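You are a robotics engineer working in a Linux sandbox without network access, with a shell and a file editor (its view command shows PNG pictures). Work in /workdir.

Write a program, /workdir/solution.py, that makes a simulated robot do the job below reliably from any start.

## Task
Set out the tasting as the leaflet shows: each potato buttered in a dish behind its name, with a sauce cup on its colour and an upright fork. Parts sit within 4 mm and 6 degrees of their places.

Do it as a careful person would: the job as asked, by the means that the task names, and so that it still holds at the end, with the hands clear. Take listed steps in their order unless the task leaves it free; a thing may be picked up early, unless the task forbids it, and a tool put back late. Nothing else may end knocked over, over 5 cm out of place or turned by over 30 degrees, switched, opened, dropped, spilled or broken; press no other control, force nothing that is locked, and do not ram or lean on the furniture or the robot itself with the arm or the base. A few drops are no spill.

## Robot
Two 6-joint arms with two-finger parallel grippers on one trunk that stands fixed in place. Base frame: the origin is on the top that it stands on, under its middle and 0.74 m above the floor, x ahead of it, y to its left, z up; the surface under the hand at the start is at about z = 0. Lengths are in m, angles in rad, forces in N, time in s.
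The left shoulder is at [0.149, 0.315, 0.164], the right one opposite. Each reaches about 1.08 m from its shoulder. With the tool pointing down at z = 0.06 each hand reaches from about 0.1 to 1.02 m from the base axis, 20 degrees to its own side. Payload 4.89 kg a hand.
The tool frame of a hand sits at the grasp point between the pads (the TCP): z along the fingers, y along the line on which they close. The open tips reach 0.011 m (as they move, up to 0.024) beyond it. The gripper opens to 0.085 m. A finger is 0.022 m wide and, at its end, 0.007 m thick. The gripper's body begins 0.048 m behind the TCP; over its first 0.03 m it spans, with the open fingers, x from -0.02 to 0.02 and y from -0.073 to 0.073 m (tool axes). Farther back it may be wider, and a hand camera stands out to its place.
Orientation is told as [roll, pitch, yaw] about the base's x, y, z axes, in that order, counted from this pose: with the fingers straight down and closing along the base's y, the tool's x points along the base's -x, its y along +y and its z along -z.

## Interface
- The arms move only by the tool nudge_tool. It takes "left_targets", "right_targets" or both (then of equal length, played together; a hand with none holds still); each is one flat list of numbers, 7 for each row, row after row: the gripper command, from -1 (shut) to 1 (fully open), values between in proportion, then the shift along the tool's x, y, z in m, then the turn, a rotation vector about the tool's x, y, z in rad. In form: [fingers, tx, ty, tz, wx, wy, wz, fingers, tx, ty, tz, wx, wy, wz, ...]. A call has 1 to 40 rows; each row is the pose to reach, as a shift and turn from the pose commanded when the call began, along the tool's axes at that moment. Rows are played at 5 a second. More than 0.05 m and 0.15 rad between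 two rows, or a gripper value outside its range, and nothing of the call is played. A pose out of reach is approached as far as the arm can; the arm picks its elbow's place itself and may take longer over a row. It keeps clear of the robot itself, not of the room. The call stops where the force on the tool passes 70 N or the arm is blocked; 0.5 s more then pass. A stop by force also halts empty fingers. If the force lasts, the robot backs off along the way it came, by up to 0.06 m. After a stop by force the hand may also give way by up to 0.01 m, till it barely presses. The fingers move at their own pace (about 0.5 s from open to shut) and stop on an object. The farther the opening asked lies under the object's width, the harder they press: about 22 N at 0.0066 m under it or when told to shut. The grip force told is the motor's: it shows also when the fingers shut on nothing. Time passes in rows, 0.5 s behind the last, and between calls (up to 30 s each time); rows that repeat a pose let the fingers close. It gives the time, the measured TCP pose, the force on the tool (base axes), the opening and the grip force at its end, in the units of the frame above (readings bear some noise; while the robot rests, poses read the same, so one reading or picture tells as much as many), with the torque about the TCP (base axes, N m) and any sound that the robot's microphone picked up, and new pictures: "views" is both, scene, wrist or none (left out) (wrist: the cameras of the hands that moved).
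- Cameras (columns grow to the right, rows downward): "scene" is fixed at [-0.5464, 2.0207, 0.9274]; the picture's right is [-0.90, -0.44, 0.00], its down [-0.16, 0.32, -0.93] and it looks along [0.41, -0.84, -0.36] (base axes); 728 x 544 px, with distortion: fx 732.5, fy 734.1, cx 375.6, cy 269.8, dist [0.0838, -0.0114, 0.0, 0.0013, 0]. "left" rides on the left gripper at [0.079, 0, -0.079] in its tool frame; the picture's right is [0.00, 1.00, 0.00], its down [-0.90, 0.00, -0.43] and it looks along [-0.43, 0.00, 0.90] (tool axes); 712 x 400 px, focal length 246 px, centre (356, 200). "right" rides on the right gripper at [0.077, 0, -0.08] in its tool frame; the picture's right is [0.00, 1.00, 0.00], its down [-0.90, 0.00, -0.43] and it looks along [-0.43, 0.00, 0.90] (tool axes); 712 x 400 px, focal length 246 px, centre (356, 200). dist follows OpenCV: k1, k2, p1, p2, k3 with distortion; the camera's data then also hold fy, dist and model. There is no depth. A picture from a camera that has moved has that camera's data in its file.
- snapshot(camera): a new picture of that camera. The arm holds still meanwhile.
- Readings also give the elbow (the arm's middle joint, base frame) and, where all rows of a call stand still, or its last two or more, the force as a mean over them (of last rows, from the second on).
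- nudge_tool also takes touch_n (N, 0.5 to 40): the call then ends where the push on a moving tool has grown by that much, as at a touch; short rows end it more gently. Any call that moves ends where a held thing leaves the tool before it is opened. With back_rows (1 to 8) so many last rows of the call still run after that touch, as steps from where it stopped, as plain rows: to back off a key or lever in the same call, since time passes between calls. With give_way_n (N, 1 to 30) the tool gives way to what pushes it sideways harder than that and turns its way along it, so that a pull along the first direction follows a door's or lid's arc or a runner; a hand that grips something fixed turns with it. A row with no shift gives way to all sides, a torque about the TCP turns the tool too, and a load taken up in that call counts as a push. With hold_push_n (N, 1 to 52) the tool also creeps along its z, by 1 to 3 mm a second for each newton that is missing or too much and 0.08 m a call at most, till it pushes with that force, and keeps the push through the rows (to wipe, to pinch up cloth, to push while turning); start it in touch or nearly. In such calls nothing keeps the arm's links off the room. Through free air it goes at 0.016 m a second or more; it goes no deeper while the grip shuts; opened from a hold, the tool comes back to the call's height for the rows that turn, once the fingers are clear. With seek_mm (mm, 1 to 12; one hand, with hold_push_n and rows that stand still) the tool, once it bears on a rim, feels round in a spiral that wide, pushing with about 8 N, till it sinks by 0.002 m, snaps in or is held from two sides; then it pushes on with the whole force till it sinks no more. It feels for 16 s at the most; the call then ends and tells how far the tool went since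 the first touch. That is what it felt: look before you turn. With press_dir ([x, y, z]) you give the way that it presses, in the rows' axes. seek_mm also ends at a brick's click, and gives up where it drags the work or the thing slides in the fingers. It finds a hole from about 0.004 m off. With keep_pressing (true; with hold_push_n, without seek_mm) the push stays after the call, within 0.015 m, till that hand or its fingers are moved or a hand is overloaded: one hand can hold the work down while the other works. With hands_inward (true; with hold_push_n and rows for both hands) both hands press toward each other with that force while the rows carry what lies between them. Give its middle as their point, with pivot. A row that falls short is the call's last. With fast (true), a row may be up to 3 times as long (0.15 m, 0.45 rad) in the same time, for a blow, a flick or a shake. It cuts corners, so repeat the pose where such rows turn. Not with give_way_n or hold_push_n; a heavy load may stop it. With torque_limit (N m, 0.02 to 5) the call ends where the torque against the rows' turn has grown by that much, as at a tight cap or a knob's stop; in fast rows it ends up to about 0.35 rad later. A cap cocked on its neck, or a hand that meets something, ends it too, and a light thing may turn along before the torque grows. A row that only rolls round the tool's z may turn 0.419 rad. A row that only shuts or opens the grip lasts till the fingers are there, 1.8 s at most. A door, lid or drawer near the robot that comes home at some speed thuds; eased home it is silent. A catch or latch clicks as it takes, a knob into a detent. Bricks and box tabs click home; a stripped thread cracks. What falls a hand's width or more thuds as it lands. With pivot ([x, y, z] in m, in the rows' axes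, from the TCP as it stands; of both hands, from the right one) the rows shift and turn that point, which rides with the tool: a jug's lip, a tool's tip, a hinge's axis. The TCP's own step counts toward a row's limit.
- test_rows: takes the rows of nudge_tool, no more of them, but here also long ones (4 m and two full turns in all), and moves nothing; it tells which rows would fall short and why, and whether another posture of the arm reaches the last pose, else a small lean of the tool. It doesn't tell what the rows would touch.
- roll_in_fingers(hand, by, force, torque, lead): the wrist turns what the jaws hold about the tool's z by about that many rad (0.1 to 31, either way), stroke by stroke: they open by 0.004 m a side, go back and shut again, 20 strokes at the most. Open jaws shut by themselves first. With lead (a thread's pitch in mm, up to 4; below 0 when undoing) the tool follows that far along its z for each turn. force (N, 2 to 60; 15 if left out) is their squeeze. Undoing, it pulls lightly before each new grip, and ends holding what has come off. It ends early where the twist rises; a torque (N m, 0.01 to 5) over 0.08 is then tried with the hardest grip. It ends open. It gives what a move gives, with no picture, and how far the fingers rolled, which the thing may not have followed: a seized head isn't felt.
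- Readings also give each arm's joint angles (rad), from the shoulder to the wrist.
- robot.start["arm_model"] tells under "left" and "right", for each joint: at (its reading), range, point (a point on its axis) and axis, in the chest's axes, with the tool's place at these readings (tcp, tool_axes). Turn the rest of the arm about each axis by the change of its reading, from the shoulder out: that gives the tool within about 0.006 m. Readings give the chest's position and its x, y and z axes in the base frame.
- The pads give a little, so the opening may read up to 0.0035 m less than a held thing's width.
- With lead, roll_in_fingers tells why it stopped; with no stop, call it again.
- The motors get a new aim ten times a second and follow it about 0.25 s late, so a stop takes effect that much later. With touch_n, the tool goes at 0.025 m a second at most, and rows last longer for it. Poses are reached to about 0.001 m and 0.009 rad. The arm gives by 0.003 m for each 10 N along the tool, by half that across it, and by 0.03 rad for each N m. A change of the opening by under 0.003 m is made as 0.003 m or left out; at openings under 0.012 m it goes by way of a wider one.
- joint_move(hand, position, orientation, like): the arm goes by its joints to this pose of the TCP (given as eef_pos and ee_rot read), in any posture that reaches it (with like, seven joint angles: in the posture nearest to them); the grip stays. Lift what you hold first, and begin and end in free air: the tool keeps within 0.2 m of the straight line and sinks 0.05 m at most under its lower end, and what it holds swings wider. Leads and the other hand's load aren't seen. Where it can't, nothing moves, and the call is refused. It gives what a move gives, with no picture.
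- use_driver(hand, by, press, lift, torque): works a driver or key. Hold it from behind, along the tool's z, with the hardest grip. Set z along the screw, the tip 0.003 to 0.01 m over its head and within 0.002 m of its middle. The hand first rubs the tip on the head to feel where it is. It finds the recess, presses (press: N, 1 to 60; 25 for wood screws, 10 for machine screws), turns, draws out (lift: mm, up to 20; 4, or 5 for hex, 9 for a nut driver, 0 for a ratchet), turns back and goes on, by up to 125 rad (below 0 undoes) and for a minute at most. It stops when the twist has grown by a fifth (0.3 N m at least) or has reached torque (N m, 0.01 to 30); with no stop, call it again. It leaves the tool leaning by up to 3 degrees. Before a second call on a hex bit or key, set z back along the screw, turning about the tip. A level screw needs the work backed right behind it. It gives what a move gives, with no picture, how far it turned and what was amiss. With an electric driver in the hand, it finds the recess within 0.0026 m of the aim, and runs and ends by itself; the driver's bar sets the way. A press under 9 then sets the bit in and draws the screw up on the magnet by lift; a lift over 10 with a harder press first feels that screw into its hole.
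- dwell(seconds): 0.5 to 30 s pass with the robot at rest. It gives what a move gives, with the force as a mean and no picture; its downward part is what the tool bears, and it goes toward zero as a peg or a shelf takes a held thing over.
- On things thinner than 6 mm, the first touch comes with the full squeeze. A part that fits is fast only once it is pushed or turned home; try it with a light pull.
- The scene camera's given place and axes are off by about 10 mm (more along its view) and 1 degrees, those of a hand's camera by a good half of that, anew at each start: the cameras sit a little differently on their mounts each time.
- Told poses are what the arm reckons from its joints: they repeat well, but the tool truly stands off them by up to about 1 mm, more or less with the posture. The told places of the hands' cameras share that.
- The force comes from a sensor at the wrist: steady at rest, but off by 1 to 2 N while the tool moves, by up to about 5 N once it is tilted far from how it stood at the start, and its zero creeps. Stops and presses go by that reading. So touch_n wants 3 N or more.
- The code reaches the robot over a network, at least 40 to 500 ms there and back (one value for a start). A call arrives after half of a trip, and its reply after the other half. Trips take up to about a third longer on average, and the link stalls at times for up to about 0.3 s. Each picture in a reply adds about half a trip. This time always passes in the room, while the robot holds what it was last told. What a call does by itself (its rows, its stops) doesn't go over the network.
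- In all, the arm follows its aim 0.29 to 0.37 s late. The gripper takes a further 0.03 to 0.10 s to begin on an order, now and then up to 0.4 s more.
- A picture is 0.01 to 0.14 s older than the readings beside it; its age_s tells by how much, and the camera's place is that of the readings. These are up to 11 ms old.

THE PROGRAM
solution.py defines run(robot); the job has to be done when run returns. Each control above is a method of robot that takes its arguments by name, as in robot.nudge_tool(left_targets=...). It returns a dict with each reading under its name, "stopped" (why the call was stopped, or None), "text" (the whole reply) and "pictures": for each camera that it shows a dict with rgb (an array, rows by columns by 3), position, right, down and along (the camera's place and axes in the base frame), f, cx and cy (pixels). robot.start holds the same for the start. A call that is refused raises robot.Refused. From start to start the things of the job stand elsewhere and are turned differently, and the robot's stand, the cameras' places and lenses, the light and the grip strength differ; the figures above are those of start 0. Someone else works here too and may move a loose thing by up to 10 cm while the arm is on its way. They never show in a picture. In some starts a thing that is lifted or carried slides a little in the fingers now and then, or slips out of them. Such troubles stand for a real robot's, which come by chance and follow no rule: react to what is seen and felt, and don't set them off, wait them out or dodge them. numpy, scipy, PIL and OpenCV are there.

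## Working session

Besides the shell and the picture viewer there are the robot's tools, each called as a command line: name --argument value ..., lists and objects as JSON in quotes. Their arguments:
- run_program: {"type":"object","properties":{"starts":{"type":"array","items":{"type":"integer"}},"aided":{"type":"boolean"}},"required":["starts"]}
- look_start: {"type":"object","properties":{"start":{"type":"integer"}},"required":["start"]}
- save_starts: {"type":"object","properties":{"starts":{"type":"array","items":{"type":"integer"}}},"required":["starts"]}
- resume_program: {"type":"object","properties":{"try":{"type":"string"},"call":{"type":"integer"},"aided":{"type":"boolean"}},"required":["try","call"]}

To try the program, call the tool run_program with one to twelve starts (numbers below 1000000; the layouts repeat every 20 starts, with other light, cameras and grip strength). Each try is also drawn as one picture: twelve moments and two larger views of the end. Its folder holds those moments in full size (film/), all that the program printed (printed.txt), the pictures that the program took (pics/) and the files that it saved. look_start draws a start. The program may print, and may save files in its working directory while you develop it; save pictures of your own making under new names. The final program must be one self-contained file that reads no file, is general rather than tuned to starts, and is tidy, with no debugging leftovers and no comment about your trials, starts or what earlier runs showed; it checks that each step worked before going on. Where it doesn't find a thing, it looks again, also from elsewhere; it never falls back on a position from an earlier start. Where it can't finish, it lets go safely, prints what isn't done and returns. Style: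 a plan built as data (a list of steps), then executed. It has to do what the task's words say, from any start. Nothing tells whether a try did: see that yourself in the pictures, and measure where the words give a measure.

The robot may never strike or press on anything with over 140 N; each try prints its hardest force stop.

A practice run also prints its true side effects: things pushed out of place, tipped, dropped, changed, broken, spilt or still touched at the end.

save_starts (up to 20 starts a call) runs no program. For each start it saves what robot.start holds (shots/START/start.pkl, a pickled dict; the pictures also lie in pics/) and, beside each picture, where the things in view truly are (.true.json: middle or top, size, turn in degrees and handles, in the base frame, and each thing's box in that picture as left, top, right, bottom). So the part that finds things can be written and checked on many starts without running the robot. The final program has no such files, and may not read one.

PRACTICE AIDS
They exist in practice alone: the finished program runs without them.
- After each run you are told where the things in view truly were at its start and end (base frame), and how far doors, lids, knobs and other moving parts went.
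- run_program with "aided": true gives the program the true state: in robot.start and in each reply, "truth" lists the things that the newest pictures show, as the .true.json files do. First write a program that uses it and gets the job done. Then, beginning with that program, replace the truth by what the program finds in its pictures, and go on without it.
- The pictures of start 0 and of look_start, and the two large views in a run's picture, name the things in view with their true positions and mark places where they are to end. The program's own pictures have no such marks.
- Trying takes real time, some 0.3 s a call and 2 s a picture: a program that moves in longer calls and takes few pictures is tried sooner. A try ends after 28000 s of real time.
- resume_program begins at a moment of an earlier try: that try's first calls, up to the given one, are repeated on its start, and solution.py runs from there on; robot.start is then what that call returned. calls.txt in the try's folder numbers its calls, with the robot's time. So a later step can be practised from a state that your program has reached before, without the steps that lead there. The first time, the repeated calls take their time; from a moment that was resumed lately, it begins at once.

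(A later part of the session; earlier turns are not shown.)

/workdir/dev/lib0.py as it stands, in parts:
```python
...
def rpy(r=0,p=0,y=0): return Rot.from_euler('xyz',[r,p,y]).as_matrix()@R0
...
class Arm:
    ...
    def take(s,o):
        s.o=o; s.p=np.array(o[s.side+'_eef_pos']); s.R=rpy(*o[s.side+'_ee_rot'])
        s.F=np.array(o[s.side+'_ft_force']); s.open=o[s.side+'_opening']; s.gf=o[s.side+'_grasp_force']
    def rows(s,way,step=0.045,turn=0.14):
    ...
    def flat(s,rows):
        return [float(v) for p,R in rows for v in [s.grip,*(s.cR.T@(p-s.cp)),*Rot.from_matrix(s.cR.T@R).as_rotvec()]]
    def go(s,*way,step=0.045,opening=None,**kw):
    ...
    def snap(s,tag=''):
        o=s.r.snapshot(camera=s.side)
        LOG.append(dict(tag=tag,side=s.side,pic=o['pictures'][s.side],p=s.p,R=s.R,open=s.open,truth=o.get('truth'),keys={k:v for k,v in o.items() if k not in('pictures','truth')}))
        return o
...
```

```bash
cd /workdir && cat > dev/e7.py <<'E'

import builtins
_f=open('out.txt','w')
def print(*a): pass
def say(*a,**k): builtins.print(*a,file=_f,flush=True,**k)
def tip(o): return 0.011+np.sqrt(0.057**2-(o/2-0.0055)**2)-0.0434
def run(robot):
    L=Arm(robot,'left'); R=Arm(robot,'right')
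    def both(sl,sr):
        a={}
        for A,ss in((L,sl),(R,sr)):
            a[A.side+'_targets']=[v for s in ss for v in (s/85*2-1,0,0,0,0,0,0)]; A.grip=ss[-1]/85*2-1
        o=robot.nudge_tool(**a); L.take(o); R.take(o)
        return [f'{A.open*1000:.1f}/{A.gf}{"!" if o["stopped"] and A.side in o["stopped"] else ""}' for A in(L,R)]
    def pose(t,z,w,tilt,d):
        yaw=(t['yaw']+45)%90-45
        Q=rpy(0,tilt,np.radians(yaw)); return np.array([*t['centre'][:2],z])-Q[:,2]*(tip(w)-d),Q
    L.go(([0.42,0.42,0.3],rpy(0,0.3,0))); T=L.snap()['truth']
    R.go(([0.42,-0.35,0.3],rpy(0,0.3,0))); T2=R.snap()['truth']
    cups=[t for t in T if 'cup' in t['name']]; pots=[t for t in T2 if 'baked' in t['name']]
    for c,p in zip(cups,pots):
        for A,(q,Q),w in((L,pose(c,0.034,.041,.55,.01),.055),(R,pose(p,0.024,.043,.15,.004),.058)):
            A.go(([*A.cp[:2],max(A.cp[2],q[2]+.06)],None),(q+[0,0,.06],Q),opening=w); A.go((q,Q),step=0.02)
        out=[[],[]]; peak=[0,0]; dead=[0,0]
        for k in range(11):
            sl,sr=40.6-.4*k,43.2-.4*k
            for i,s in enumerate((sl,sr)): out[i].append(f'[{s:.1f}]')
            for j in range(3):
                both([max(sl+4,43)],[max(sr+4,45)]); r=both([sl],[sr])
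                for i,A in enumerate((L,R)):
                    if dead[i]<2: out[i].append(r[i])
                    peak[i]=max(peak[i],A.gf); dead[i]+=peak[i]>1.5 and A.gf<.35
            if min(dead)>=2: break
        say(c['name'],*out[0]); say(p['name'],*out[1])
        both([55],[58])
    for A in(L,R): A.go((A.cp+[0,0,.1],None))
E
cat dev/lib0.py dev/e7.py > solution.py
```

```text
(no output)
```

run_program --starts '[10,5]' --aided true

```text
start 10: the program ran to its end; ended at 312 s after 219 calls; force stops 0; side effects: tb potato0 broken; tb potato1 broken; picture: runs/010_start10/film.png
truly, at the start (base frame, m): tasting board middle [0.334, 0.018, 0.012], turned -90.0 degrees; oval dish middle [0.271, 0.326, 0.013], turned -94.0 degrees; baked russet potato middle [0.415, -0.269, 0.021], turned -4.0 degrees; butter cube middle [0.245, -0.41, 0.013], turned -95.0 degrees; orange sauce cup middle [0.321, 0.492, 0.021], turned -96.0 degrees; tasting fork middle [0.206, -0.234, 0.055], turned -98.0 degrees; oval dish middle [0.28, 0.416, 0.013], turned -99.0 degrees; baked red potato middle [0.304, -0.254, 0.021], turned -11.0 degrees; butter cube middle [0.301, -0.418, 0.013], turned -102.0 degrees; white sauce cup middle [0.464, 0.477, 0.021], turned -96.0 degrees; tasting fork middle [0.2, -0.278, 0.055], turned -98.0 degrees; oval dish middle [0.406, 0.312, 0.013], turned -97.0 degrees; baked gold potato middle [0.404, -0.35, 0.021], turned -6.0 degrees; butter cube middle [0.356, -0.425, 0.013], turned -97.0 degrees; green sauce cup middle [0.249, 0.5, 0.021], turned -96.0 degrees; tasting fork middle [0.194, -0.321, 0.055], turned -98.0 degrees
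truly, at the end (base frame, m): tasting board middle [0.334, 0.018, 0.012], turned -90.0 degrees; oval dish middle [0.271, 0.327, 0.013], turned -94.0 degrees; baked russet potato middle [0.415, -0.268, 0.021], turned -3.0 degrees; butter cube middle [0.245, -0.41, 0.013], turned -95.0 degrees; orange sauce cup middle [0.319, 0.492, 0.021], turned -96.0 degrees; oval dish middle [0.28, 0.416, 0.013], turned -99.0 degrees; baked red potato middle [0.303, -0.254, 0.021], turned -10.0 degrees; butter cube middle [0.301, -0.418, 0.013], turned -102.0 degrees; white sauce cup middle [0.463, 0.477, 0.021], turned -96.0 degrees; oval dish middle [0.406, 0.312, 0.013], turned -97.0 degrees; baked gold potato middle [0.404, -0.35, 0.021], turned -8.0 degrees; butter cube middle [0.356, -0.425, 0.013], turned -97.0 degrees; green sauce cup middle [0.246, 0.499, 0.021], turned -96.0 degrees; oval dish middle [0.416, 0.402, 0.013], turned -94.0 degrees; baked purple potato middle [0.293, -0.335, 0.021], turned -13.0 degrees; butter cube middle [0.412, -0.433, 0.013], turned -93.0 degrees

start 5: the program ran to its end; ended at 272 s after 219 calls; force stops 0; side effects: none; picture: runs/010_start5/film.png
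truly, at the start (base frame, m): tasting board middle [0.353, 0.013, 0.012], turned -89.0 degrees; oval dish middle [0.263, 0.282, 0.013], turned -88.0 degrees; baked russet potato middle [0.437, -0.293, 0.021], turned 1.0 degrees; butter cube middle [0.28, -0.448, 0.013], turned -90.0 degrees; orange sauce cup middle [0.295, 0.452, 0.021], turned -90.0 degrees; tasting fork middle [0.226, -0.276, 0.055], turned -93.0 degrees; oval dish middle [0.263, 0.372, 0.013], turned -93.0 degrees; baked red potato middle [0.325, -0.287, 0.021], turned -6.0 degrees; white sauce cup middle [0.439, 0.452, 0.021], turned -90.0 degrees; tasting fork middle [0.223, -0.32, 0.055], turned -93.0 degrees; oval dish middle [0.399, 0.282, 0.013], turned -91.0 degrees; baked gold potato middle [0.433, -0.375, 0.021], turned -1.0 degrees; butter cube middle [0.392, -0.454, 0.013], turned -92.0 degrees; green sauce cup middle [0.223, 0.452, 0.021], turned -90.0 degrees; tasting fork middle [0.221, -0.364, 0.055], turned -93.0 degrees; oval dish middle [0.399, 0.372, 0.013], turned -88.0 degrees
truly, at the end (base frame, m): tasting board middle [0.353, 0.013, 0.012], turned -89.0 degrees; oval dish middle [0.263, 0.282, 0.013], turned -88.0 degrees; baked russet potato middle [0.437, -0.292, 0.021], turned 2.0 degrees; butter cube middle [0.28, -0.448, 0.013], turned -90.0 degrees; orange sauce cup middle [0.294, 0.452, 0.021], turned -90.0 degrees; oval dish middle [0.263, 0.372, 0.013], turned -93.0 degrees; baked red potato middle [0.324, -0.286, 0.021], turned -5.0 degrees; butter cube middle [0.336, -0.451, 0.013], turned -97.0 degrees; white sauce cup middle [0.439, 0.452, 0.021], turned -90.0 degrees; oval dish middle [0.399, 0.282, 0.013], turned -91.0 degrees; baked gold potato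 middle [0.433, -0.375, 0.021], turned -3.0 degrees; butter cube middle [0.392, -0.454, 0.013], turned -92.0 degrees; green sauce cup middle [0.222, 0.452, 0.021], turned -90.0 degrees; oval dish middle [0.399, 0.372, 0.013], turned -88.0 degrees; baked purple potato middle [0.321, -0.369, 0.021], turned -8.0 degrees; butter cube middle [0.448, -0.456, 0.013], turned -88.0 degrees
```

```bash
cd /workdir; cat runs/010_start10/out.txt; echo; cat runs/010_start5/out.txt
```

```text
orange sauce cup [40.6] 40.9/1.2 40.9/0.8 41.3/0.2 [40.2] 40.9/1.5 40.9/1.3 40.9/0.8 [39.8] 40.9/1.6 40.9/1.1 40.9/2.0 [39.4] 40.9/3.3 40.3/7.4 40.9/3.2 [39.0] 40.9/3.3 40.9/4.1 40.3/3.9 [38.6] 38.9/34.6 40.3/11.0! 40.3/4.4 [38.2] 39.9/8.7! 40.3/6.3 39.9/8.7 [37.8] 40.3/7.0 39.9/8.8 39.9/9.3 [37.4] 39.9/10.3 39.9/9.7 39.9/11.9 [37.0] 39.9/11.9 39.9/11.6 39.9/11.8 [36.6] 39.9/13.5 39.9/12.2 39.9/13.4
baked russet potato [43.2] 43.2/0.0 43.2/0.0 43.2/0.0 [42.8] 43.2/0.2 43.6/0.0 43.6/0.1 [42.4] 42.9/1.1 43.2/1.0 43.2/0.1 [42.0] 41.6/5.7 42.9/1.4 42.9/1.0 [41.6] 41.6/5.5 41.6/6.0 41.3/5.9 [41.2] 41.9/2.8 41.6/5.3 41.6/5.2 [40.8] 41.3/0.2! 41.3/0.0 [40.4] [40.0] [39.6] [39.2]
white sauce cup [40.6] 40.9/1.1 40.9/0.7 41.3/0.4 [40.2] 40.9/1.8 40.9/1.4 40.9/0.0 [39.8] 40.9/1.7 40.9/1.1 40.9/2.8 [39.4] 40.9/2.9 40.3/7.2! 40.9/3.5 [39.0] 40.9/3.5 40.9/4.0 40.3/3.8 [38.6] 39.6/2.2! 39.6/0.7 39.6/2.1 [38.2] 39.3/2.9 38.9/8.1 39.3/3.3 [37.8] 39.3/3.3 39.3/3.9 39.3/3.9 [37.4] 39.3/3.8 39.3/3.7 39.3/4.0 [37.0] 38.9/8.2 39.3/5.1 38.9/7.9 [36.6] 38.3/6.5 38.0/3.6! 38.0/3.9
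baked red potato [43.2] 43.6/1.0 43.6/0.5 43.9/0.7 [42.8] 43.2/1.9 43.6/1.0 43.6/0.2 [42.4] 42.2/4.9 42.2/4.9 42.2/5.4 [42.0] 42.9/3.2 41.9/0.0! [41.6] [41.2] [40.8] [40.4] [40.0] [39.6] [39.2]
green sauce cup [40.6] 40.9/1.4 41.3/1.0 41.3/0.4 [40.2] 40.9/1.7 40.9/0.9 41.3/0.8 [39.8] 40.9/2.3 40.9/1.1 40.9/2.4 [39.4] 40.9/3.3 40.3/7.4 40.9/2.9 [39.0] 40.9/3.8 40.9/4.0 40.9/4.7 [38.6] 40.3/11.1! 39.9/9.7! 40.3/5.2 [38.2] 40.3/8.6 40.3/5.8 40.3/8.7 [37.8] 39.9/9.3 39.9/9.7 40.3/9.9 [37.4] 39.9/10.1 39.9/11.8 39.9/10.5 [37.0] 39.9/12.5 39.9/11.5 39.9/12.0 [36.6] 39.9/13.6 39.9/12.6 39.9/14.2
baked gold potato [43.2] 43.6/0.0 43.6/0.2 43.6/0.0 [42.8] 43.6/0.1 43.6/0.0 43.6/0.1 [42.4] 42.9/1.1 42.9/0.0 43.2/0.4 [42.0] 42.2/1.4 42.9/0.9 42.9/0.6 [41.6] 41.3/6.1 41.6/5.8 41.6/5.1 [41.2] 41.9/2.7 41.3/0.0! 41.3/0.1 [40.8] [40.4] [40.0] [39.6] [39.2]

orange sauce cup [40.6] 40.8/0.9 40.8/1.2 41.2/0.2 [40.2] 40.8/1.7 40.8/1.1 40.8/0.4 [39.8] 40.8/1.6 40.8/0.9 40.8/2.3 [39.4] 40.8/2.7 40.8/3.7 40.8/1.7! [39.0] 40.8/3.4! 40.8/3.6! 40.8/3.6 [38.6] 40.8/3.8 40.8/3.7 40.8/3.7! [38.2] 40.4/5.7 40.8/4.4 40.4/6.9 [37.8] 40.4/5.0 40.4/6.0 40.4/6.2! [37.4] 40.4/6.6 40.4/6.8 40.4/7.0 [37.0] 40.0/9.6! 40.4/7.6 40.0/9.7 [36.6] 40.0/9.8 40.0/9.5 40.0/9.6
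baked russet potato [43.2] 43.2/0.8 43.2/0.3 43.2/0.4 [42.8] 43.2/0.1 43.6/0.4 43.6/0.1 [42.4] 42.8/1.2 42.8/0.1 43.2/0.3 [42.0] 42.8/2.0 42.8/1.0 42.4/1.7 [41.6] 42.4/2.8 43.9/0.1! 42.4/1.0 [41.2] 42.0/1.8 42.0/2.6 41.6/0.2! [40.8] [40.4] [40.0] [39.6] [39.2]
white sauce cup [40.6] 41.2/0.0 41.2/0.6 41.2/0.1 [40.2] 40.8/1.2 40.8/0.9 41.2/0.1 [39.8] 40.8/1.8 40.8/3.0 40.8/1.5 [39.4] 40.8/2.3 40.8/2.8 40.8/3.0 [39.0] 40.8/3.5 40.8/3.2 40.8/3.4 [38.6] 40.0/3.5 40.0/3.3 40.0/3.9 [38.2] 40.0/2.9! 40.0/3.2 40.0/3.4 [37.8] 40.0/5.6 40.0/3.9 39.6/3.0! [37.4] 39.3/3.7 39.3/3.6 39.3/3.8 [37.0] 39.3/5.4 39.3/4.1 39.3/6.4 [36.6] 39.3/5.0 38.7/8.2 39.3/5.1
baked red potato [43.2] 43.2/0.7 43.6/0.8 43.6/0.2 [42.8] 43.2/1.9 43.2/1.6 43.6/0.7 [42.4] 43.2/2.1 43.2/0.8 42.8/2.3 [42.0] 42.8/3.2 40.4/25.4 42.0/5.0 [41.6] 42.4/2.4 42.4/2.7 42.4/3.2 [41.2] 42.4/3.1 42.4/3.6 42.4/3.9 [40.8] 42.0/3.3! 42.0/3.0 42.0/3.4 [40.4] 42.0/4.1 42.0/3.2 42.0/3.4 [40.0] 41.2/5.9 41.6/4.6 41.6/4.0 [39.6] 41.2/5.9 41.6/4.8 41.2/4.7 [39.2] 40.8/6.2 41.2/4.9 40.8/3.9
green sauce cup [40.6] 40.8/1.5 41.2/0.3 41.2/0.2 [40.2] 40.8/1.6 40.8/1.2 41.2/0.3 [39.8] 40.8/1.9 40.8/2.9 40.8/1.4 [39.4] 40.8/2.7 40.8/2.8 40.8/3.1 [39.0] 40.8/3.3 40.8/3.1! 40.8/3.1 [38.6] 40.8/4.8 40.8/3.6! 40.8/3.8! [38.2] 40.4/6.3 40.4/6.5 40.8/4.5! [37.8] 40.4/5.5 40.4/6.8 40.4/7.9 [37.4] 40.4/7.6 40.4/6.7 40.4/6.9 [37.0] 40.4/9.1 40.4/8.0! 40.4/9.4 [36.6] 40.4/10.0! 40.4/9.9 40.4/9.3
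baked gold potato [43.2] 43.2/0.1 43.2/0.1 43.2/0.0 [42.8] 43.2/0.1 43.2/0.0 43.2/0.0 [42.4] 42.8/1.4 42.8/0.7 43.2/0.5 [42.0] 42.4/1.7 42.8/1.0 42.4/1.8 [41.6] 42.0/2.9 43.6/0.1! 42.0/1.8 [41.2] 42.0/3.2 43.6/0.1! [40.8] [40.4] [40.0] [39.6] [39.2]
```

```bash
cd /workdir && cat > dev/e8.py <<'E'

import builtins
_f=open('out.txt','w')
def print(*a): pass
def say(*a,**k): builtins.print(*a,file=_f,flush=True,**k)
def tip(o): return 0.011+np.sqrt(0.057**2-(o/2-0.0055)**2)-0.0434
W=dict(russet=43.0,red=43.7,gold=42.8,purple=42.9)
# stages: (opening over the width, dy, dz, dyaw)
def proto(name,s):
    if name=='oneside': return [(5,-.5*s,0,0),(1.2,-.5*s,0,0),(1.2,1.1*s,0,0),(-1.85,1.1*s,0,0)]
    if name=='short': return [(5,0,0,0),(1.2,0,0,0),(-1.85,0,0,0)]
    if name=='askew': return [(6,0,0,-3*s),(6,0,0,3*s),(1.2,0,0,3*s),(-1.85,0,0,3*s)]
    if name=='wedge': return [(5,0,0,0),(5,0,12,0),(-1.85,0,12,0),(-1.85,0,0,0)]
    if name=='two': return [(5,0,0,0),(-.3,0,0,0),(-3.35,0,0,0)]
NAMES=['oneside','short','askew','wedge']; LOW=12; N=12
def run(robot):
    L=Arm(robot,'left'); R=Arm(robot,'right')
    def pose(t,z,w,tilt,d,dy=0,dz=0,dyaw=0):
        yaw=(t['yaw']+45)%90-45
        Q=rpy(0,tilt,np.radians(yaw+dyaw)); return np.array([*t['centre'][:2],z+dz/1e3])-Q[:,2]*(tip(w)-d)+Q[:,1]*dy/1e3,Q
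    L.go(([0.42,0.42,0.3],rpy(0,0.3,0))); T=L.snap()['truth']
    R.go(([0.42,-0.35,0.3],rpy(0,0.3,0))); T2=R.snap()['truth']
    c=[t for t in T if 'orange' in t['name']][0]; pots=[t for t in T2 if 'baked' in t['name']]
    for name,p in zip(NAMES,pots):
        specs=((L,(c,0.034,.041,.4,.01),41.1),(R,(p,0.004+LOW/1e3,.043,0,0),W[p['name'].split()[1]]))
        for A,a,w in specs:
            q,Q=pose(*a); A.go(([*A.cp[:2],max(A.cp[2],q[2]+.06)],None),(q+[0,0,.06],Q),opening=.057); A.go((q,Q),step=0.02)
        out=[[],[]]
        for k in range(N):
            for o,dy,dz,dyaw in proto(name,(-1)**k):
                kw={}
                for A,a,w in specs:
                    A.grip=(w+(5 if A is L and name=='wedge' else o))/85*2-1; rows=A.rows([pose(*a,dy,dz,dyaw)],step=.002)
                    kw[A.side+'_targets']=A.flat(rows); A.cp,A.cR=rows[-1]
                r=robot.nudge_tool(**kw); L.take(r); R.take(r)
                if r['stopped']:
                    for A in(L,R): A.cp,A.cR=A.p.copy(),A.R.copy()
            for i,A in enumerate((L,R)): out[i].append(f'{A.open*1000:.1f}/{A.gf}{"!" if r["stopped"] and A.side in r["stopped"] else ""}'+(f'({A.F[2]})' if name=='wedge' and i else ''))
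        say(name,'cup',*out[0]); say(name,p['name'],*out[1])
        for A in(L,R): A.go((A.cp,None),opening=.057)
    for A in(L,R): A.go((A.cp+[0,0,.1],None))
E
cat dev/lib0.py dev/e8.py > solution.py
```

```text
(no output)
```

run_program --starts '[10]' --aided true

```text
start 10: the program ran to its end; ended at 220 s after 156 calls; force stops 0; side effects: tb potato0 broken; picture: runs/011_start10/film.png
truly, at the start (base frame, m): tasting board middle [0.334, 0.018, 0.012], turned -90.0 degrees; oval dish middle [0.271, 0.326, 0.013], turned -94.0 degrees; baked russet potato middle [0.415, -0.269, 0.021], turned -4.0 degrees; butter cube middle [0.245, -0.41, 0.013], turned -95.0 degrees; orange sauce cup middle [0.321, 0.492, 0.021], turned -96.0 degrees; tasting fork middle [0.206, -0.234, 0.055], turned -98.0 degrees; oval dish middle [0.28, 0.416, 0.013], turned -99.0 degrees; baked red potato middle [0.304, -0.254, 0.021], turned -11.0 degrees; butter cube middle [0.301, -0.418, 0.013], turned -102.0 degrees; white sauce cup middle [0.464, 0.477, 0.021], turned -96.0 degrees; tasting fork middle [0.2, -0.278, 0.055], turned -98.0 degrees; oval dish middle [0.406, 0.312, 0.013], turned -97.0 degrees; baked gold potato middle [0.404, -0.35, 0.021], turned -6.0 degrees; butter cube middle [0.356, -0.425, 0.013], turned -97.0 degrees; green sauce cup middle [0.249, 0.5, 0.021], turned -96.0 degrees; tasting fork middle [0.194, -0.321, 0.055], turned -98.0 degrees
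truly, at the end (base frame, m): tasting board middle [0.334, 0.018, 0.012], turned -90.0 degrees; oval dish middle [0.271, 0.326, 0.013], turned -94.0 degrees; baked russet potato middle [0.415, -0.269, 0.021], turned -2.0 degrees; butter cube middle [0.245, -0.41, 0.013], turned -95.0 degrees; orange sauce cup middle [0.321, 0.492, 0.021], turned -96.0 degrees; oval dish middle [0.28, 0.416, 0.013], turned -99.0 degrees; baked red potato middle [0.304, -0.254, 0.021], turned -11.0 degrees; butter cube middle [0.301, -0.418, 0.013], turned -102.0 degrees; white sauce cup middle [0.464, 0.477, 0.021], turned -96.0 degrees; oval dish middle [0.406, 0.312, 0.013], turned -97.0 degrees; baked gold potato middle [0.405, -0.349, 0.021], turned -7.0 degrees; butter cube middle [0.356, -0.425, 0.013], turned -97.0 degrees; green sauce cup middle [0.249, 0.5, 0.021], turned -96.0 degrees; oval dish middle [0.416, 0.402, 0.013], turned -94.0 degrees; baked purple potato middle [0.293, -0.335, 0.021], turned -13.0 degrees; butter cube middle [0.412, -0.433, 0.013], turned -93.0 degrees
```

```bash
cd /workdir; cat runs/011_start10/out.txt
```

```text
oneside cup 40.3/8.1 40.9/3.5 40.9/3.7 40.3/7.7 40.9/2.7 40.9/3.6 40.9/2.4! 40.9/2.9! 40.9/3.5 40.3/7.2 40.9/3.1 40.9/3.1
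oneside baked russet potato 41.9/6.0 41.9/6.5 41.9/6.0 41.9/6.4 41.9/6.8 41.9/5.2 41.9/6.2 37.3/9.5! 41.3/0.1 41.3/0.0 41.3/0.8 41.3/0.2
short cup 40.9/3.9! 40.9/3.9 40.3/7.5 40.9/3.6 40.3/4.1 40.3/7.3 40.9/2.9 40.3/3.6 40.9/4.0! 40.3/3.7 40.3/7.9 40.9/2.3
short baked red potato 42.2/0.0 42.2/0.0 42.2/0.0 42.2/0.1 42.2/0.1 42.2/0.0 42.2/0.1 42.2/0.2 42.2/0.0 42.2/0.0 42.2/0.0 42.2/0.0
askew cup 40.3/3.7 40.3/6.7 40.9/3.1 40.3/4.2 40.3/7.7 40.9/3.7! 40.3/7.4 40.9/3.3 40.3/6.9 40.9/2.8 40.3/7.5 40.9/3.3
askew baked gold potato 41.3/5.7 41.9/6.2 41.3/5.5 41.9/5.3 41.3/5.0 41.3/0.0! 41.3/0.0 41.6/0.8 41.6/0.0 41.6/0.0 41.6/0.2 41.6/0.6
```

```bash
cd /workdir; cat build.sh; wc -l src/*.py; cat src/a_geometry.py src/b_things.py
```

```text
#!/bin/bash
# ./build.sh            -> clean program;  ./build.sh dev [extra files] -> with logging
cd /workdir; cat src/[a-z]_*.py > solution.py
if [ "$1" = dev ]; then shift; cat dev/tail.py "$@" >> solution.py; fi
python -m py_compile solution.py && wc -l solution.py
  154 src/a_geometry.py
  181 src/b_things.py
  341 src/c_vision.py
   95 src/d_arm.py
  170 src/e_world.py
   49 src/f_grasps.py
  253 src/g_job.py
   41 src/h_plan.py
 1284 total
"""Sets out the potato tasting: dishes, potatoes, butter, sauce cups and forks.

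Both hand cameras are first calibrated on the board. Every part is then found by fitting
its shape to the edges in their pictures, carried to its place, and looked at again there.
Poses are 4 x 4 matrices. A thing's frame has its origin under its middle, z up and x along
its length; the board's x points from the names to the fork holes.
"""
import itertools
from dataclasses import dataclass, field
from functools import cached_property

import cv2
import numpy as np
from scipy.optimize import least_squares
from scipy.spatial import ConvexHull
from scipy.spatial.transform import Rotation

# ---------------------------------------------------------------------------- poses


def frame(place=(0, 0, 0), turn=(0, 0, 0)):
    """The pose with this position and rotation vector."""
    pose = np.eye(4)
    pose[:3, :3] = cv2.Rodrigues(np.array(turn, float))[0]
    pose[:3, 3] = place
    return pose


def upright(x, y, z, yaw=0.0):
    return frame((x, y, z), (0, 0, yaw))


def shifted(pose, by):
    return frame(by) @ pose


def raised(pose, height):
    return shifted(pose, (0, 0, height))


def inverse(pose):
    return np.linalg.inv(pose)


def apply(pose, points):
    return np.asarray(points) @ pose[:3, :3].T + pose[:3, 3]


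def turn_of(pose):
    return Rotation.from_matrix(pose[:3, :3]).as_rotvec()


def yaw_of(pose):
    return np.arctan2(pose[1, 0], pose[0, 0])


def lean_of(pose):
    return np.arccos(np.clip(pose[2, 2], -1, 1))


def apart(a, b):
    """The level distance between two poses."""
    return np.linalg.norm(a[:2, 3] - b[:2, 3])


def wrapped(angle):
    return (angle + np.pi) % (2 * np.pi) - np.pi


def unit(vectors):
    return vectors / np.maximum(np.linalg.norm(vectors, axis=-1, keepdims=True), 1e-12)


def between(a, b, step, turn_step):
    """Evenly spaced poses on the straight way from a (left out) to b."""
    way, turn = b[:3, 3] - a[:3, 3], turn_of(inverse(a) @ b)
    count = int(max(np.linalg.norm(way) / step, np.linalg.norm(turn) / turn_step)) + 1
    return [shifted(a @ frame(turn=turn * k / count), way * k / count)
            for k in range(1, count + 1)]


def tool_pose(place, yaw=0.0, tilt=0.0):
    """Fingers down, then tilted about their closing line so that the camera rises."""
    return frame(place, (0, 0, yaw)) @ frame(turn=(0, np.pi + tilt, 0))


# ---------------------------------------------------------------------------- shapes


def ring(half_x, half_y, z, power=2.0, count=48):
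    """Points round a superellipse at height z."""
    angle = np.linspace(0, 2 * np.pi, count, endpoint=False)
    cos, sin = np.cos(angle), np.sin(angle)
    radius = (abs(cos) ** power + abs(sin) ** power) ** (-1 / power)
    return np.c_[half_x * radius * cos, half_y * radius * sin, np.full(count, z)]


def box(xs, ys, zs):
    return np.array(list(itertools.product(xs, ys, zs)), float)


def along_polygon(corners, lengths, count):
    """Evenly spread points on a closed polygon, and the side that each lies on."""
    ends = np.cumsum(lengths)
    at = (np.arange(count) + 0.5) / count * ends[-1]
    side = np.searchsorted(ends, at)
    rest = ((ends[side] - at) / lengths[side])[:, None]
    return corners[side] * rest + np.roll(corners, -1, 0)[side] * (1 - rest), side


class Solid:
    """A convex body. `rim` is the sharp edge round its top; `spikes` stand out of it."""

    def __init__(self, *points, rim=None, spikes=()):
        self.points = np.vstack(points)
        self.rim, self.spikes = rim, spikes
        self.low, self.high = self.points.min(0), self.points.max(0)
        self.middle = (self.low + self.high) / 2
        self.faces = np.unique(ConvexHull(self.points).equations.round(5), axis=0)

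    def distance(self, points):
        """About how far the nearest of these points is outside; below zero inside."""
        rough = np.maximum(self.low - points, points - self.high).max(1)
        near = points[rough < 0.02]
        if not len(near):
            return rough.min()
        return (near @ self.faces[:, :3].T + self.faces[:, 3]).max(1).min()

    def outline(self, view, pose, count):
        """Points of the body on its outline in the picture, and the outward normals there."""
        pixels = view.project(apply(pose, self.points))
        hull = cv2.convexHull(pixels.astype(np.float32), returnPoints=False)[:, 0]
        return self._trace(self.points[hull], pixels[hull], count)

    def edges(self, view, pose, count):
        """The outline, that of the spikes, and that part of the rim which shows inside it."""
        points, normals = self.outline(view, pose, count)
        edges = [(points, normals)] + [s.outline(view, pose, count // 4) for s in self.spikes]
        if self.rim is not None and apply(inverse(pose), view.eye)[2] > self.rim[0, 2]:
            rim, across = self._trace(self.rim, view.project(apply(pose, self.rim)), count)
            offsets = view.project(apply(pose, rim))[:, None] - view.project(apply(pose, points))
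            inside = (offsets * normals).sum(2).max(1) < -2.5
            edges.append((rim[inside], across[inside]))
        return tuple(np.vstack(part) for part in zip(*edges))

    @staticmethod
    def _trace(corners, pixels, count):
        sides = np.roll(pixels, -1, 0) - pixels
        points, side = along_polygon(corners, np.linalg.norm(sides, axis=1) + 1e-9, count)
        normals = unit(sides[side] @ [[0, -1], [1, 0]])
        outward = np.sign(((pixels[side] - pixels.mean(0)) * normals).sum())
        return points, normals * outward


def spindle(*sections, count=32):
    """Rings round the z axis, each given by its radius and height."""
    return [ring(radius, radius, z, count=count) for radius, z in sections]


def potato_body(levels, count):
    heights = np.sin(np.linspace(-1.35, 1.35, levels))
    girths = (1 - abs(heights) ** 2.8) ** (1 / 2.8)
    return Solid(*[ring(0.0378 * girth, 0.0216 * girth, 0.0175 + 0.018 * height, 2.7, count)
                   for height, girth in zip(heights, girths)])


def fork_body(*foot):
    tines = [Solid(box((-0.001, 0.001), (y - 0.001, y + 0.001), (0.066, 0.094)))
             for y in (-0.0055, 0, 0.0055)]
    return Solid(*spindle(*foot, (0.006, 0.048), (0.0045, 0.05), count=16), spikes=tines)


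# ---------------------------------------------------------------------------- the kit

# Hue from and to (degrees), and saturation from and to, under white light.
COLOURS = {
    "white": (0, 360, -1.0, 0.25),
    "orange": (12, 38, 0.28, 2.0),
    "green": (70, 150, 0.2, 2.0),
    "pink": (310, 348, 0.3, 2.0),
    "russet": (14, 32, 0.28, 2.0),
    "red": (-15, 9, 0.3, 2.0),
    "gold": (37, 58, 0.4, 2.0),
    "purple": (250, 305, 0.3, 2.0),
    "yellow": (38, 68, 0.2, 0.8),
    "brown": (-5, 30, 0.25, 2.0),
}

# The board, from its left column to its right one.
COLUMNS = (0.126, 0.042, -0.042, -0.126)
NAMES = ("russet", "red", "gold", "purple")
SAUCES = ("orange", "white", "green", "pink")
BOARD_TOP, PAN_FLOOR = 0.024, 0.004
HOLE_X, HOLE_RADIUS = 0.097, 0.0063
SPOT_X, SPOT_Z, SPOT_RADIUS, WELL_RADIUS = -0.060, 0.0163, 0.016, 0.0195

TABLE = Solid(box((-1, 1), (-1.5, 1.5), (-0.2, 0)))
BOARD = Solid(box((-0.1175, 0.1175), (-0.175, 0.175), (0, BOARD_TOP)))
RACK = Solid(box((-0.018, 0.018), (-0.09, 0.09), (0, 0.024)))
# The room that the leaflet may take up, leaning back from the board's far edge.
LEAFLET = Solid(box((0.1175, 0.4), (-0.33, 0.25), [0]), box((0.235, 0.4), (-0.33, 0.25), [0.225]))


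@dataclass(frozen=True, eq=False)
class Kind:
    name: str
    body: Solid             # what shows of it while it stands
    bulk: Solid             # what the hand has to keep off
    symmetry: int           # so many turns about its axis look alike
    width: float            # the opening at which the pads begin to touch it
    soft: bool
    grip_z: float           # where the pads take it
    free_z: float           # how low the fingertips may go beside it, in its seat
    seat_x: float
    seat_z: float
    lane_x: float           # it is carried across the board along this line
    hold: tuple = (0, 0.15)  # the best yaw and tilt for the hand
    lying: Solid = None     # what shows of it when it has fallen over, if it can

    @property
    def round(self):
        return self.symmetry > 4


DISH_RIM = ring(0.0486, 0.0288, 0.0164, 3.0)
DISH_BODY = Solid(DISH_RIM, ring(0.042, 0.024, 0, 3.0), rim=DISH_RIM)
BUTTER_RIM = box((-0.0083, 0.0083), (-0.0083, 0.0083), [0.0165])[[0, 1, 3, 2]]
BUTTER_BODY = Solid(BUTTER_RIM, BUTTER_RIM * [1, 1, 0], rim=BUTTER_RIM)
CUP_RIM = ring(0.0208, 0.0208, 0.0338)
CUP_BODY = Solid(CUP_RIM, ring(0.0173, 0.0173, 0), rim=CUP_RIM)

DISH = Kind("dish", DISH_BODY, DISH_BODY, symmetry=2, width=0.0576, soft=False,
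            grip_z=0.0164, free_z=0.007, seat_x=0.025, seat_z=0.020, lane_x=0.025)
POTATO = Kind("potato", potato_body(13, 36), potato_body(7, 16), symmetry=2, width=0.0434,
              soft=True, grip_z=0.02, free_z=0.0145, seat_x=0.025, seat_z=0.0245, lane_x=-0.08)
BUTTER = Kind("butter cube", BUTTER_BODY, BUTTER_BODY, symmetry=4, width=0.0168, soft=True,
              grip_z=0.013, free_z=0.008, seat_x=0.025, seat_z=0.053, lane_x=-0.097)
CUP = Kind("sauce cup", CUP_BODY, CUP_BODY, symmetry=12, width=0.0403, soft=True,
           grip_z=0.03, free_z=0.015, seat_x=SPOT_X, seat_z=0.016, lane_x=SPOT_X, lying=CUP_BODY)
FORK = Kind("fork", fork_body((0.006, 0.016)), Solid(*spindle((0.007, 0), (0.007, 0.094), count=8)),
            symmetry=2, width=0.012, soft=False, grip_z=0.04, free_z=0.023, seat_x=HOLE_X,
            seat_z=0.008, lane_x=0.045, hold=(np.pi / 2, 0.75),
            lying=fork_body((0.0045, 0), (0.006, 0.002)))


@dataclass(frozen=True)
class Seat:
    """A place on the board."""
    kind: Kind
    column: int

    @property
    def colour(self):
        return {DISH: "white", POTATO: NAMES[self.column], BUTTER: "yellow",
                CUP: SAUCES[self.column], FORK: "brown"}[self.kind]

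    def pose(self, board):
        return board @ frame((self.kind.seat_x, COLUMNS[self.column], self.kind.seat_z))

    def __str__(self):
        return f"the {self.kind.name} at {NAMES[self.column].upper()}"


@dataclass(eq=False)
class Thing:
    kind: Kind
    colour: str
    pose: np.ndarray = None     # where it was last
    lost: bool = True           # it is not known to be there
    seat: Seat = None           # the place that it has been chosen for

    def body(self, pose):
        return self.kind.lying if self.kind.lying and lean_of(pose) > 0.6 else self.kind.body

    @property
    def middle(self):
        return apply(self.pose, self.kind.bulk.middle)

    @property
    def points(self):
        return apply(self.pose, self.kind.bulk.points)

    def __str__(self):
        return f"the {self.colour} {self.kind.name}"


# ---------------------------------------------------------------------------- the hand

WIDE_OPEN = 0.085
PAD_HALF_WIDTH = 0.011
TO_WRIST = 0.242
CAMERA_PLACE = np.array([0.079, 0, -0.079])
LINE_OF_SIGHT = np.array([-0.3, 0, 0.954])


def tip_length(opening):
    """How far the fingertips reach beyond the TCP; they swing forward as they close."""
    return np.sqrt(0.057 ** 2 - (opening / 2 - 0.0055) ** 2) - 0.0324


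def finger_pieces(opening):
    """The fingers as convex pieces in the tool frame, each given by eight corners."""
    tip, pad = tip_length(opening), opening / 2
    sections = [(PAD_HALF_WIDTH, pad, pad + 0.007, tip),
                (PAD_HALF_WIDTH, pad, pad + 0.015, tip - 0.038),
                (0.018, pad, pad + 0.024, tip - 0.044),
                (0.02, pad - 0.004, pad + 0.036, tip - 0.06),
                (0.02, 0.0, 0.073, -0.085)]
    cuts = [box((-x, x), (inner, outer), [z]) for x, inner, outer, z in sections]
    finger = [np.vstack(pair) for pair in zip(cuts, cuts[1:])]
    return finger + [piece * [1, -1, 1] for piece in finger]


def filled(corners, count=6):
    """A grid of points through a piece with eight corners."""
    share = np.c_[np.linspace(1, 0, count), np.linspace(0, 1, count)]
    return np.kron(np.kron(share, share), share) @ corners


HAND_BACK = np.vstack([
    filled(box((-0.02, 0.02), (-0.03, 0.03), (-0.078, -0.048))),
    filled(box((-0.02, 0.02), (-0.035, 0.035), (-0.03, 0.015)) + CAMERA_PLACE),
    *spindle(*[(0.04 if z > -0.15 else 0.05, z) for z in np.arange(-0.08, -0.3, -0.015)], count=20)])


def hand_points(opening):
    """Points all over the fingers, palm, camera and wrist, in the tool frame."""
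    return np.vstack([HAND_BACK, *map(filled, finger_pieces(opening))])


def gaze(point, yaw, tilt, distance):
    """The tool pose from which the camera sees this point clear of the fingers."""
    return tool_pose(point, yaw, tilt) @ frame(-CAMERA_PLACE - LINE_OF_SIGHT * distance)
```

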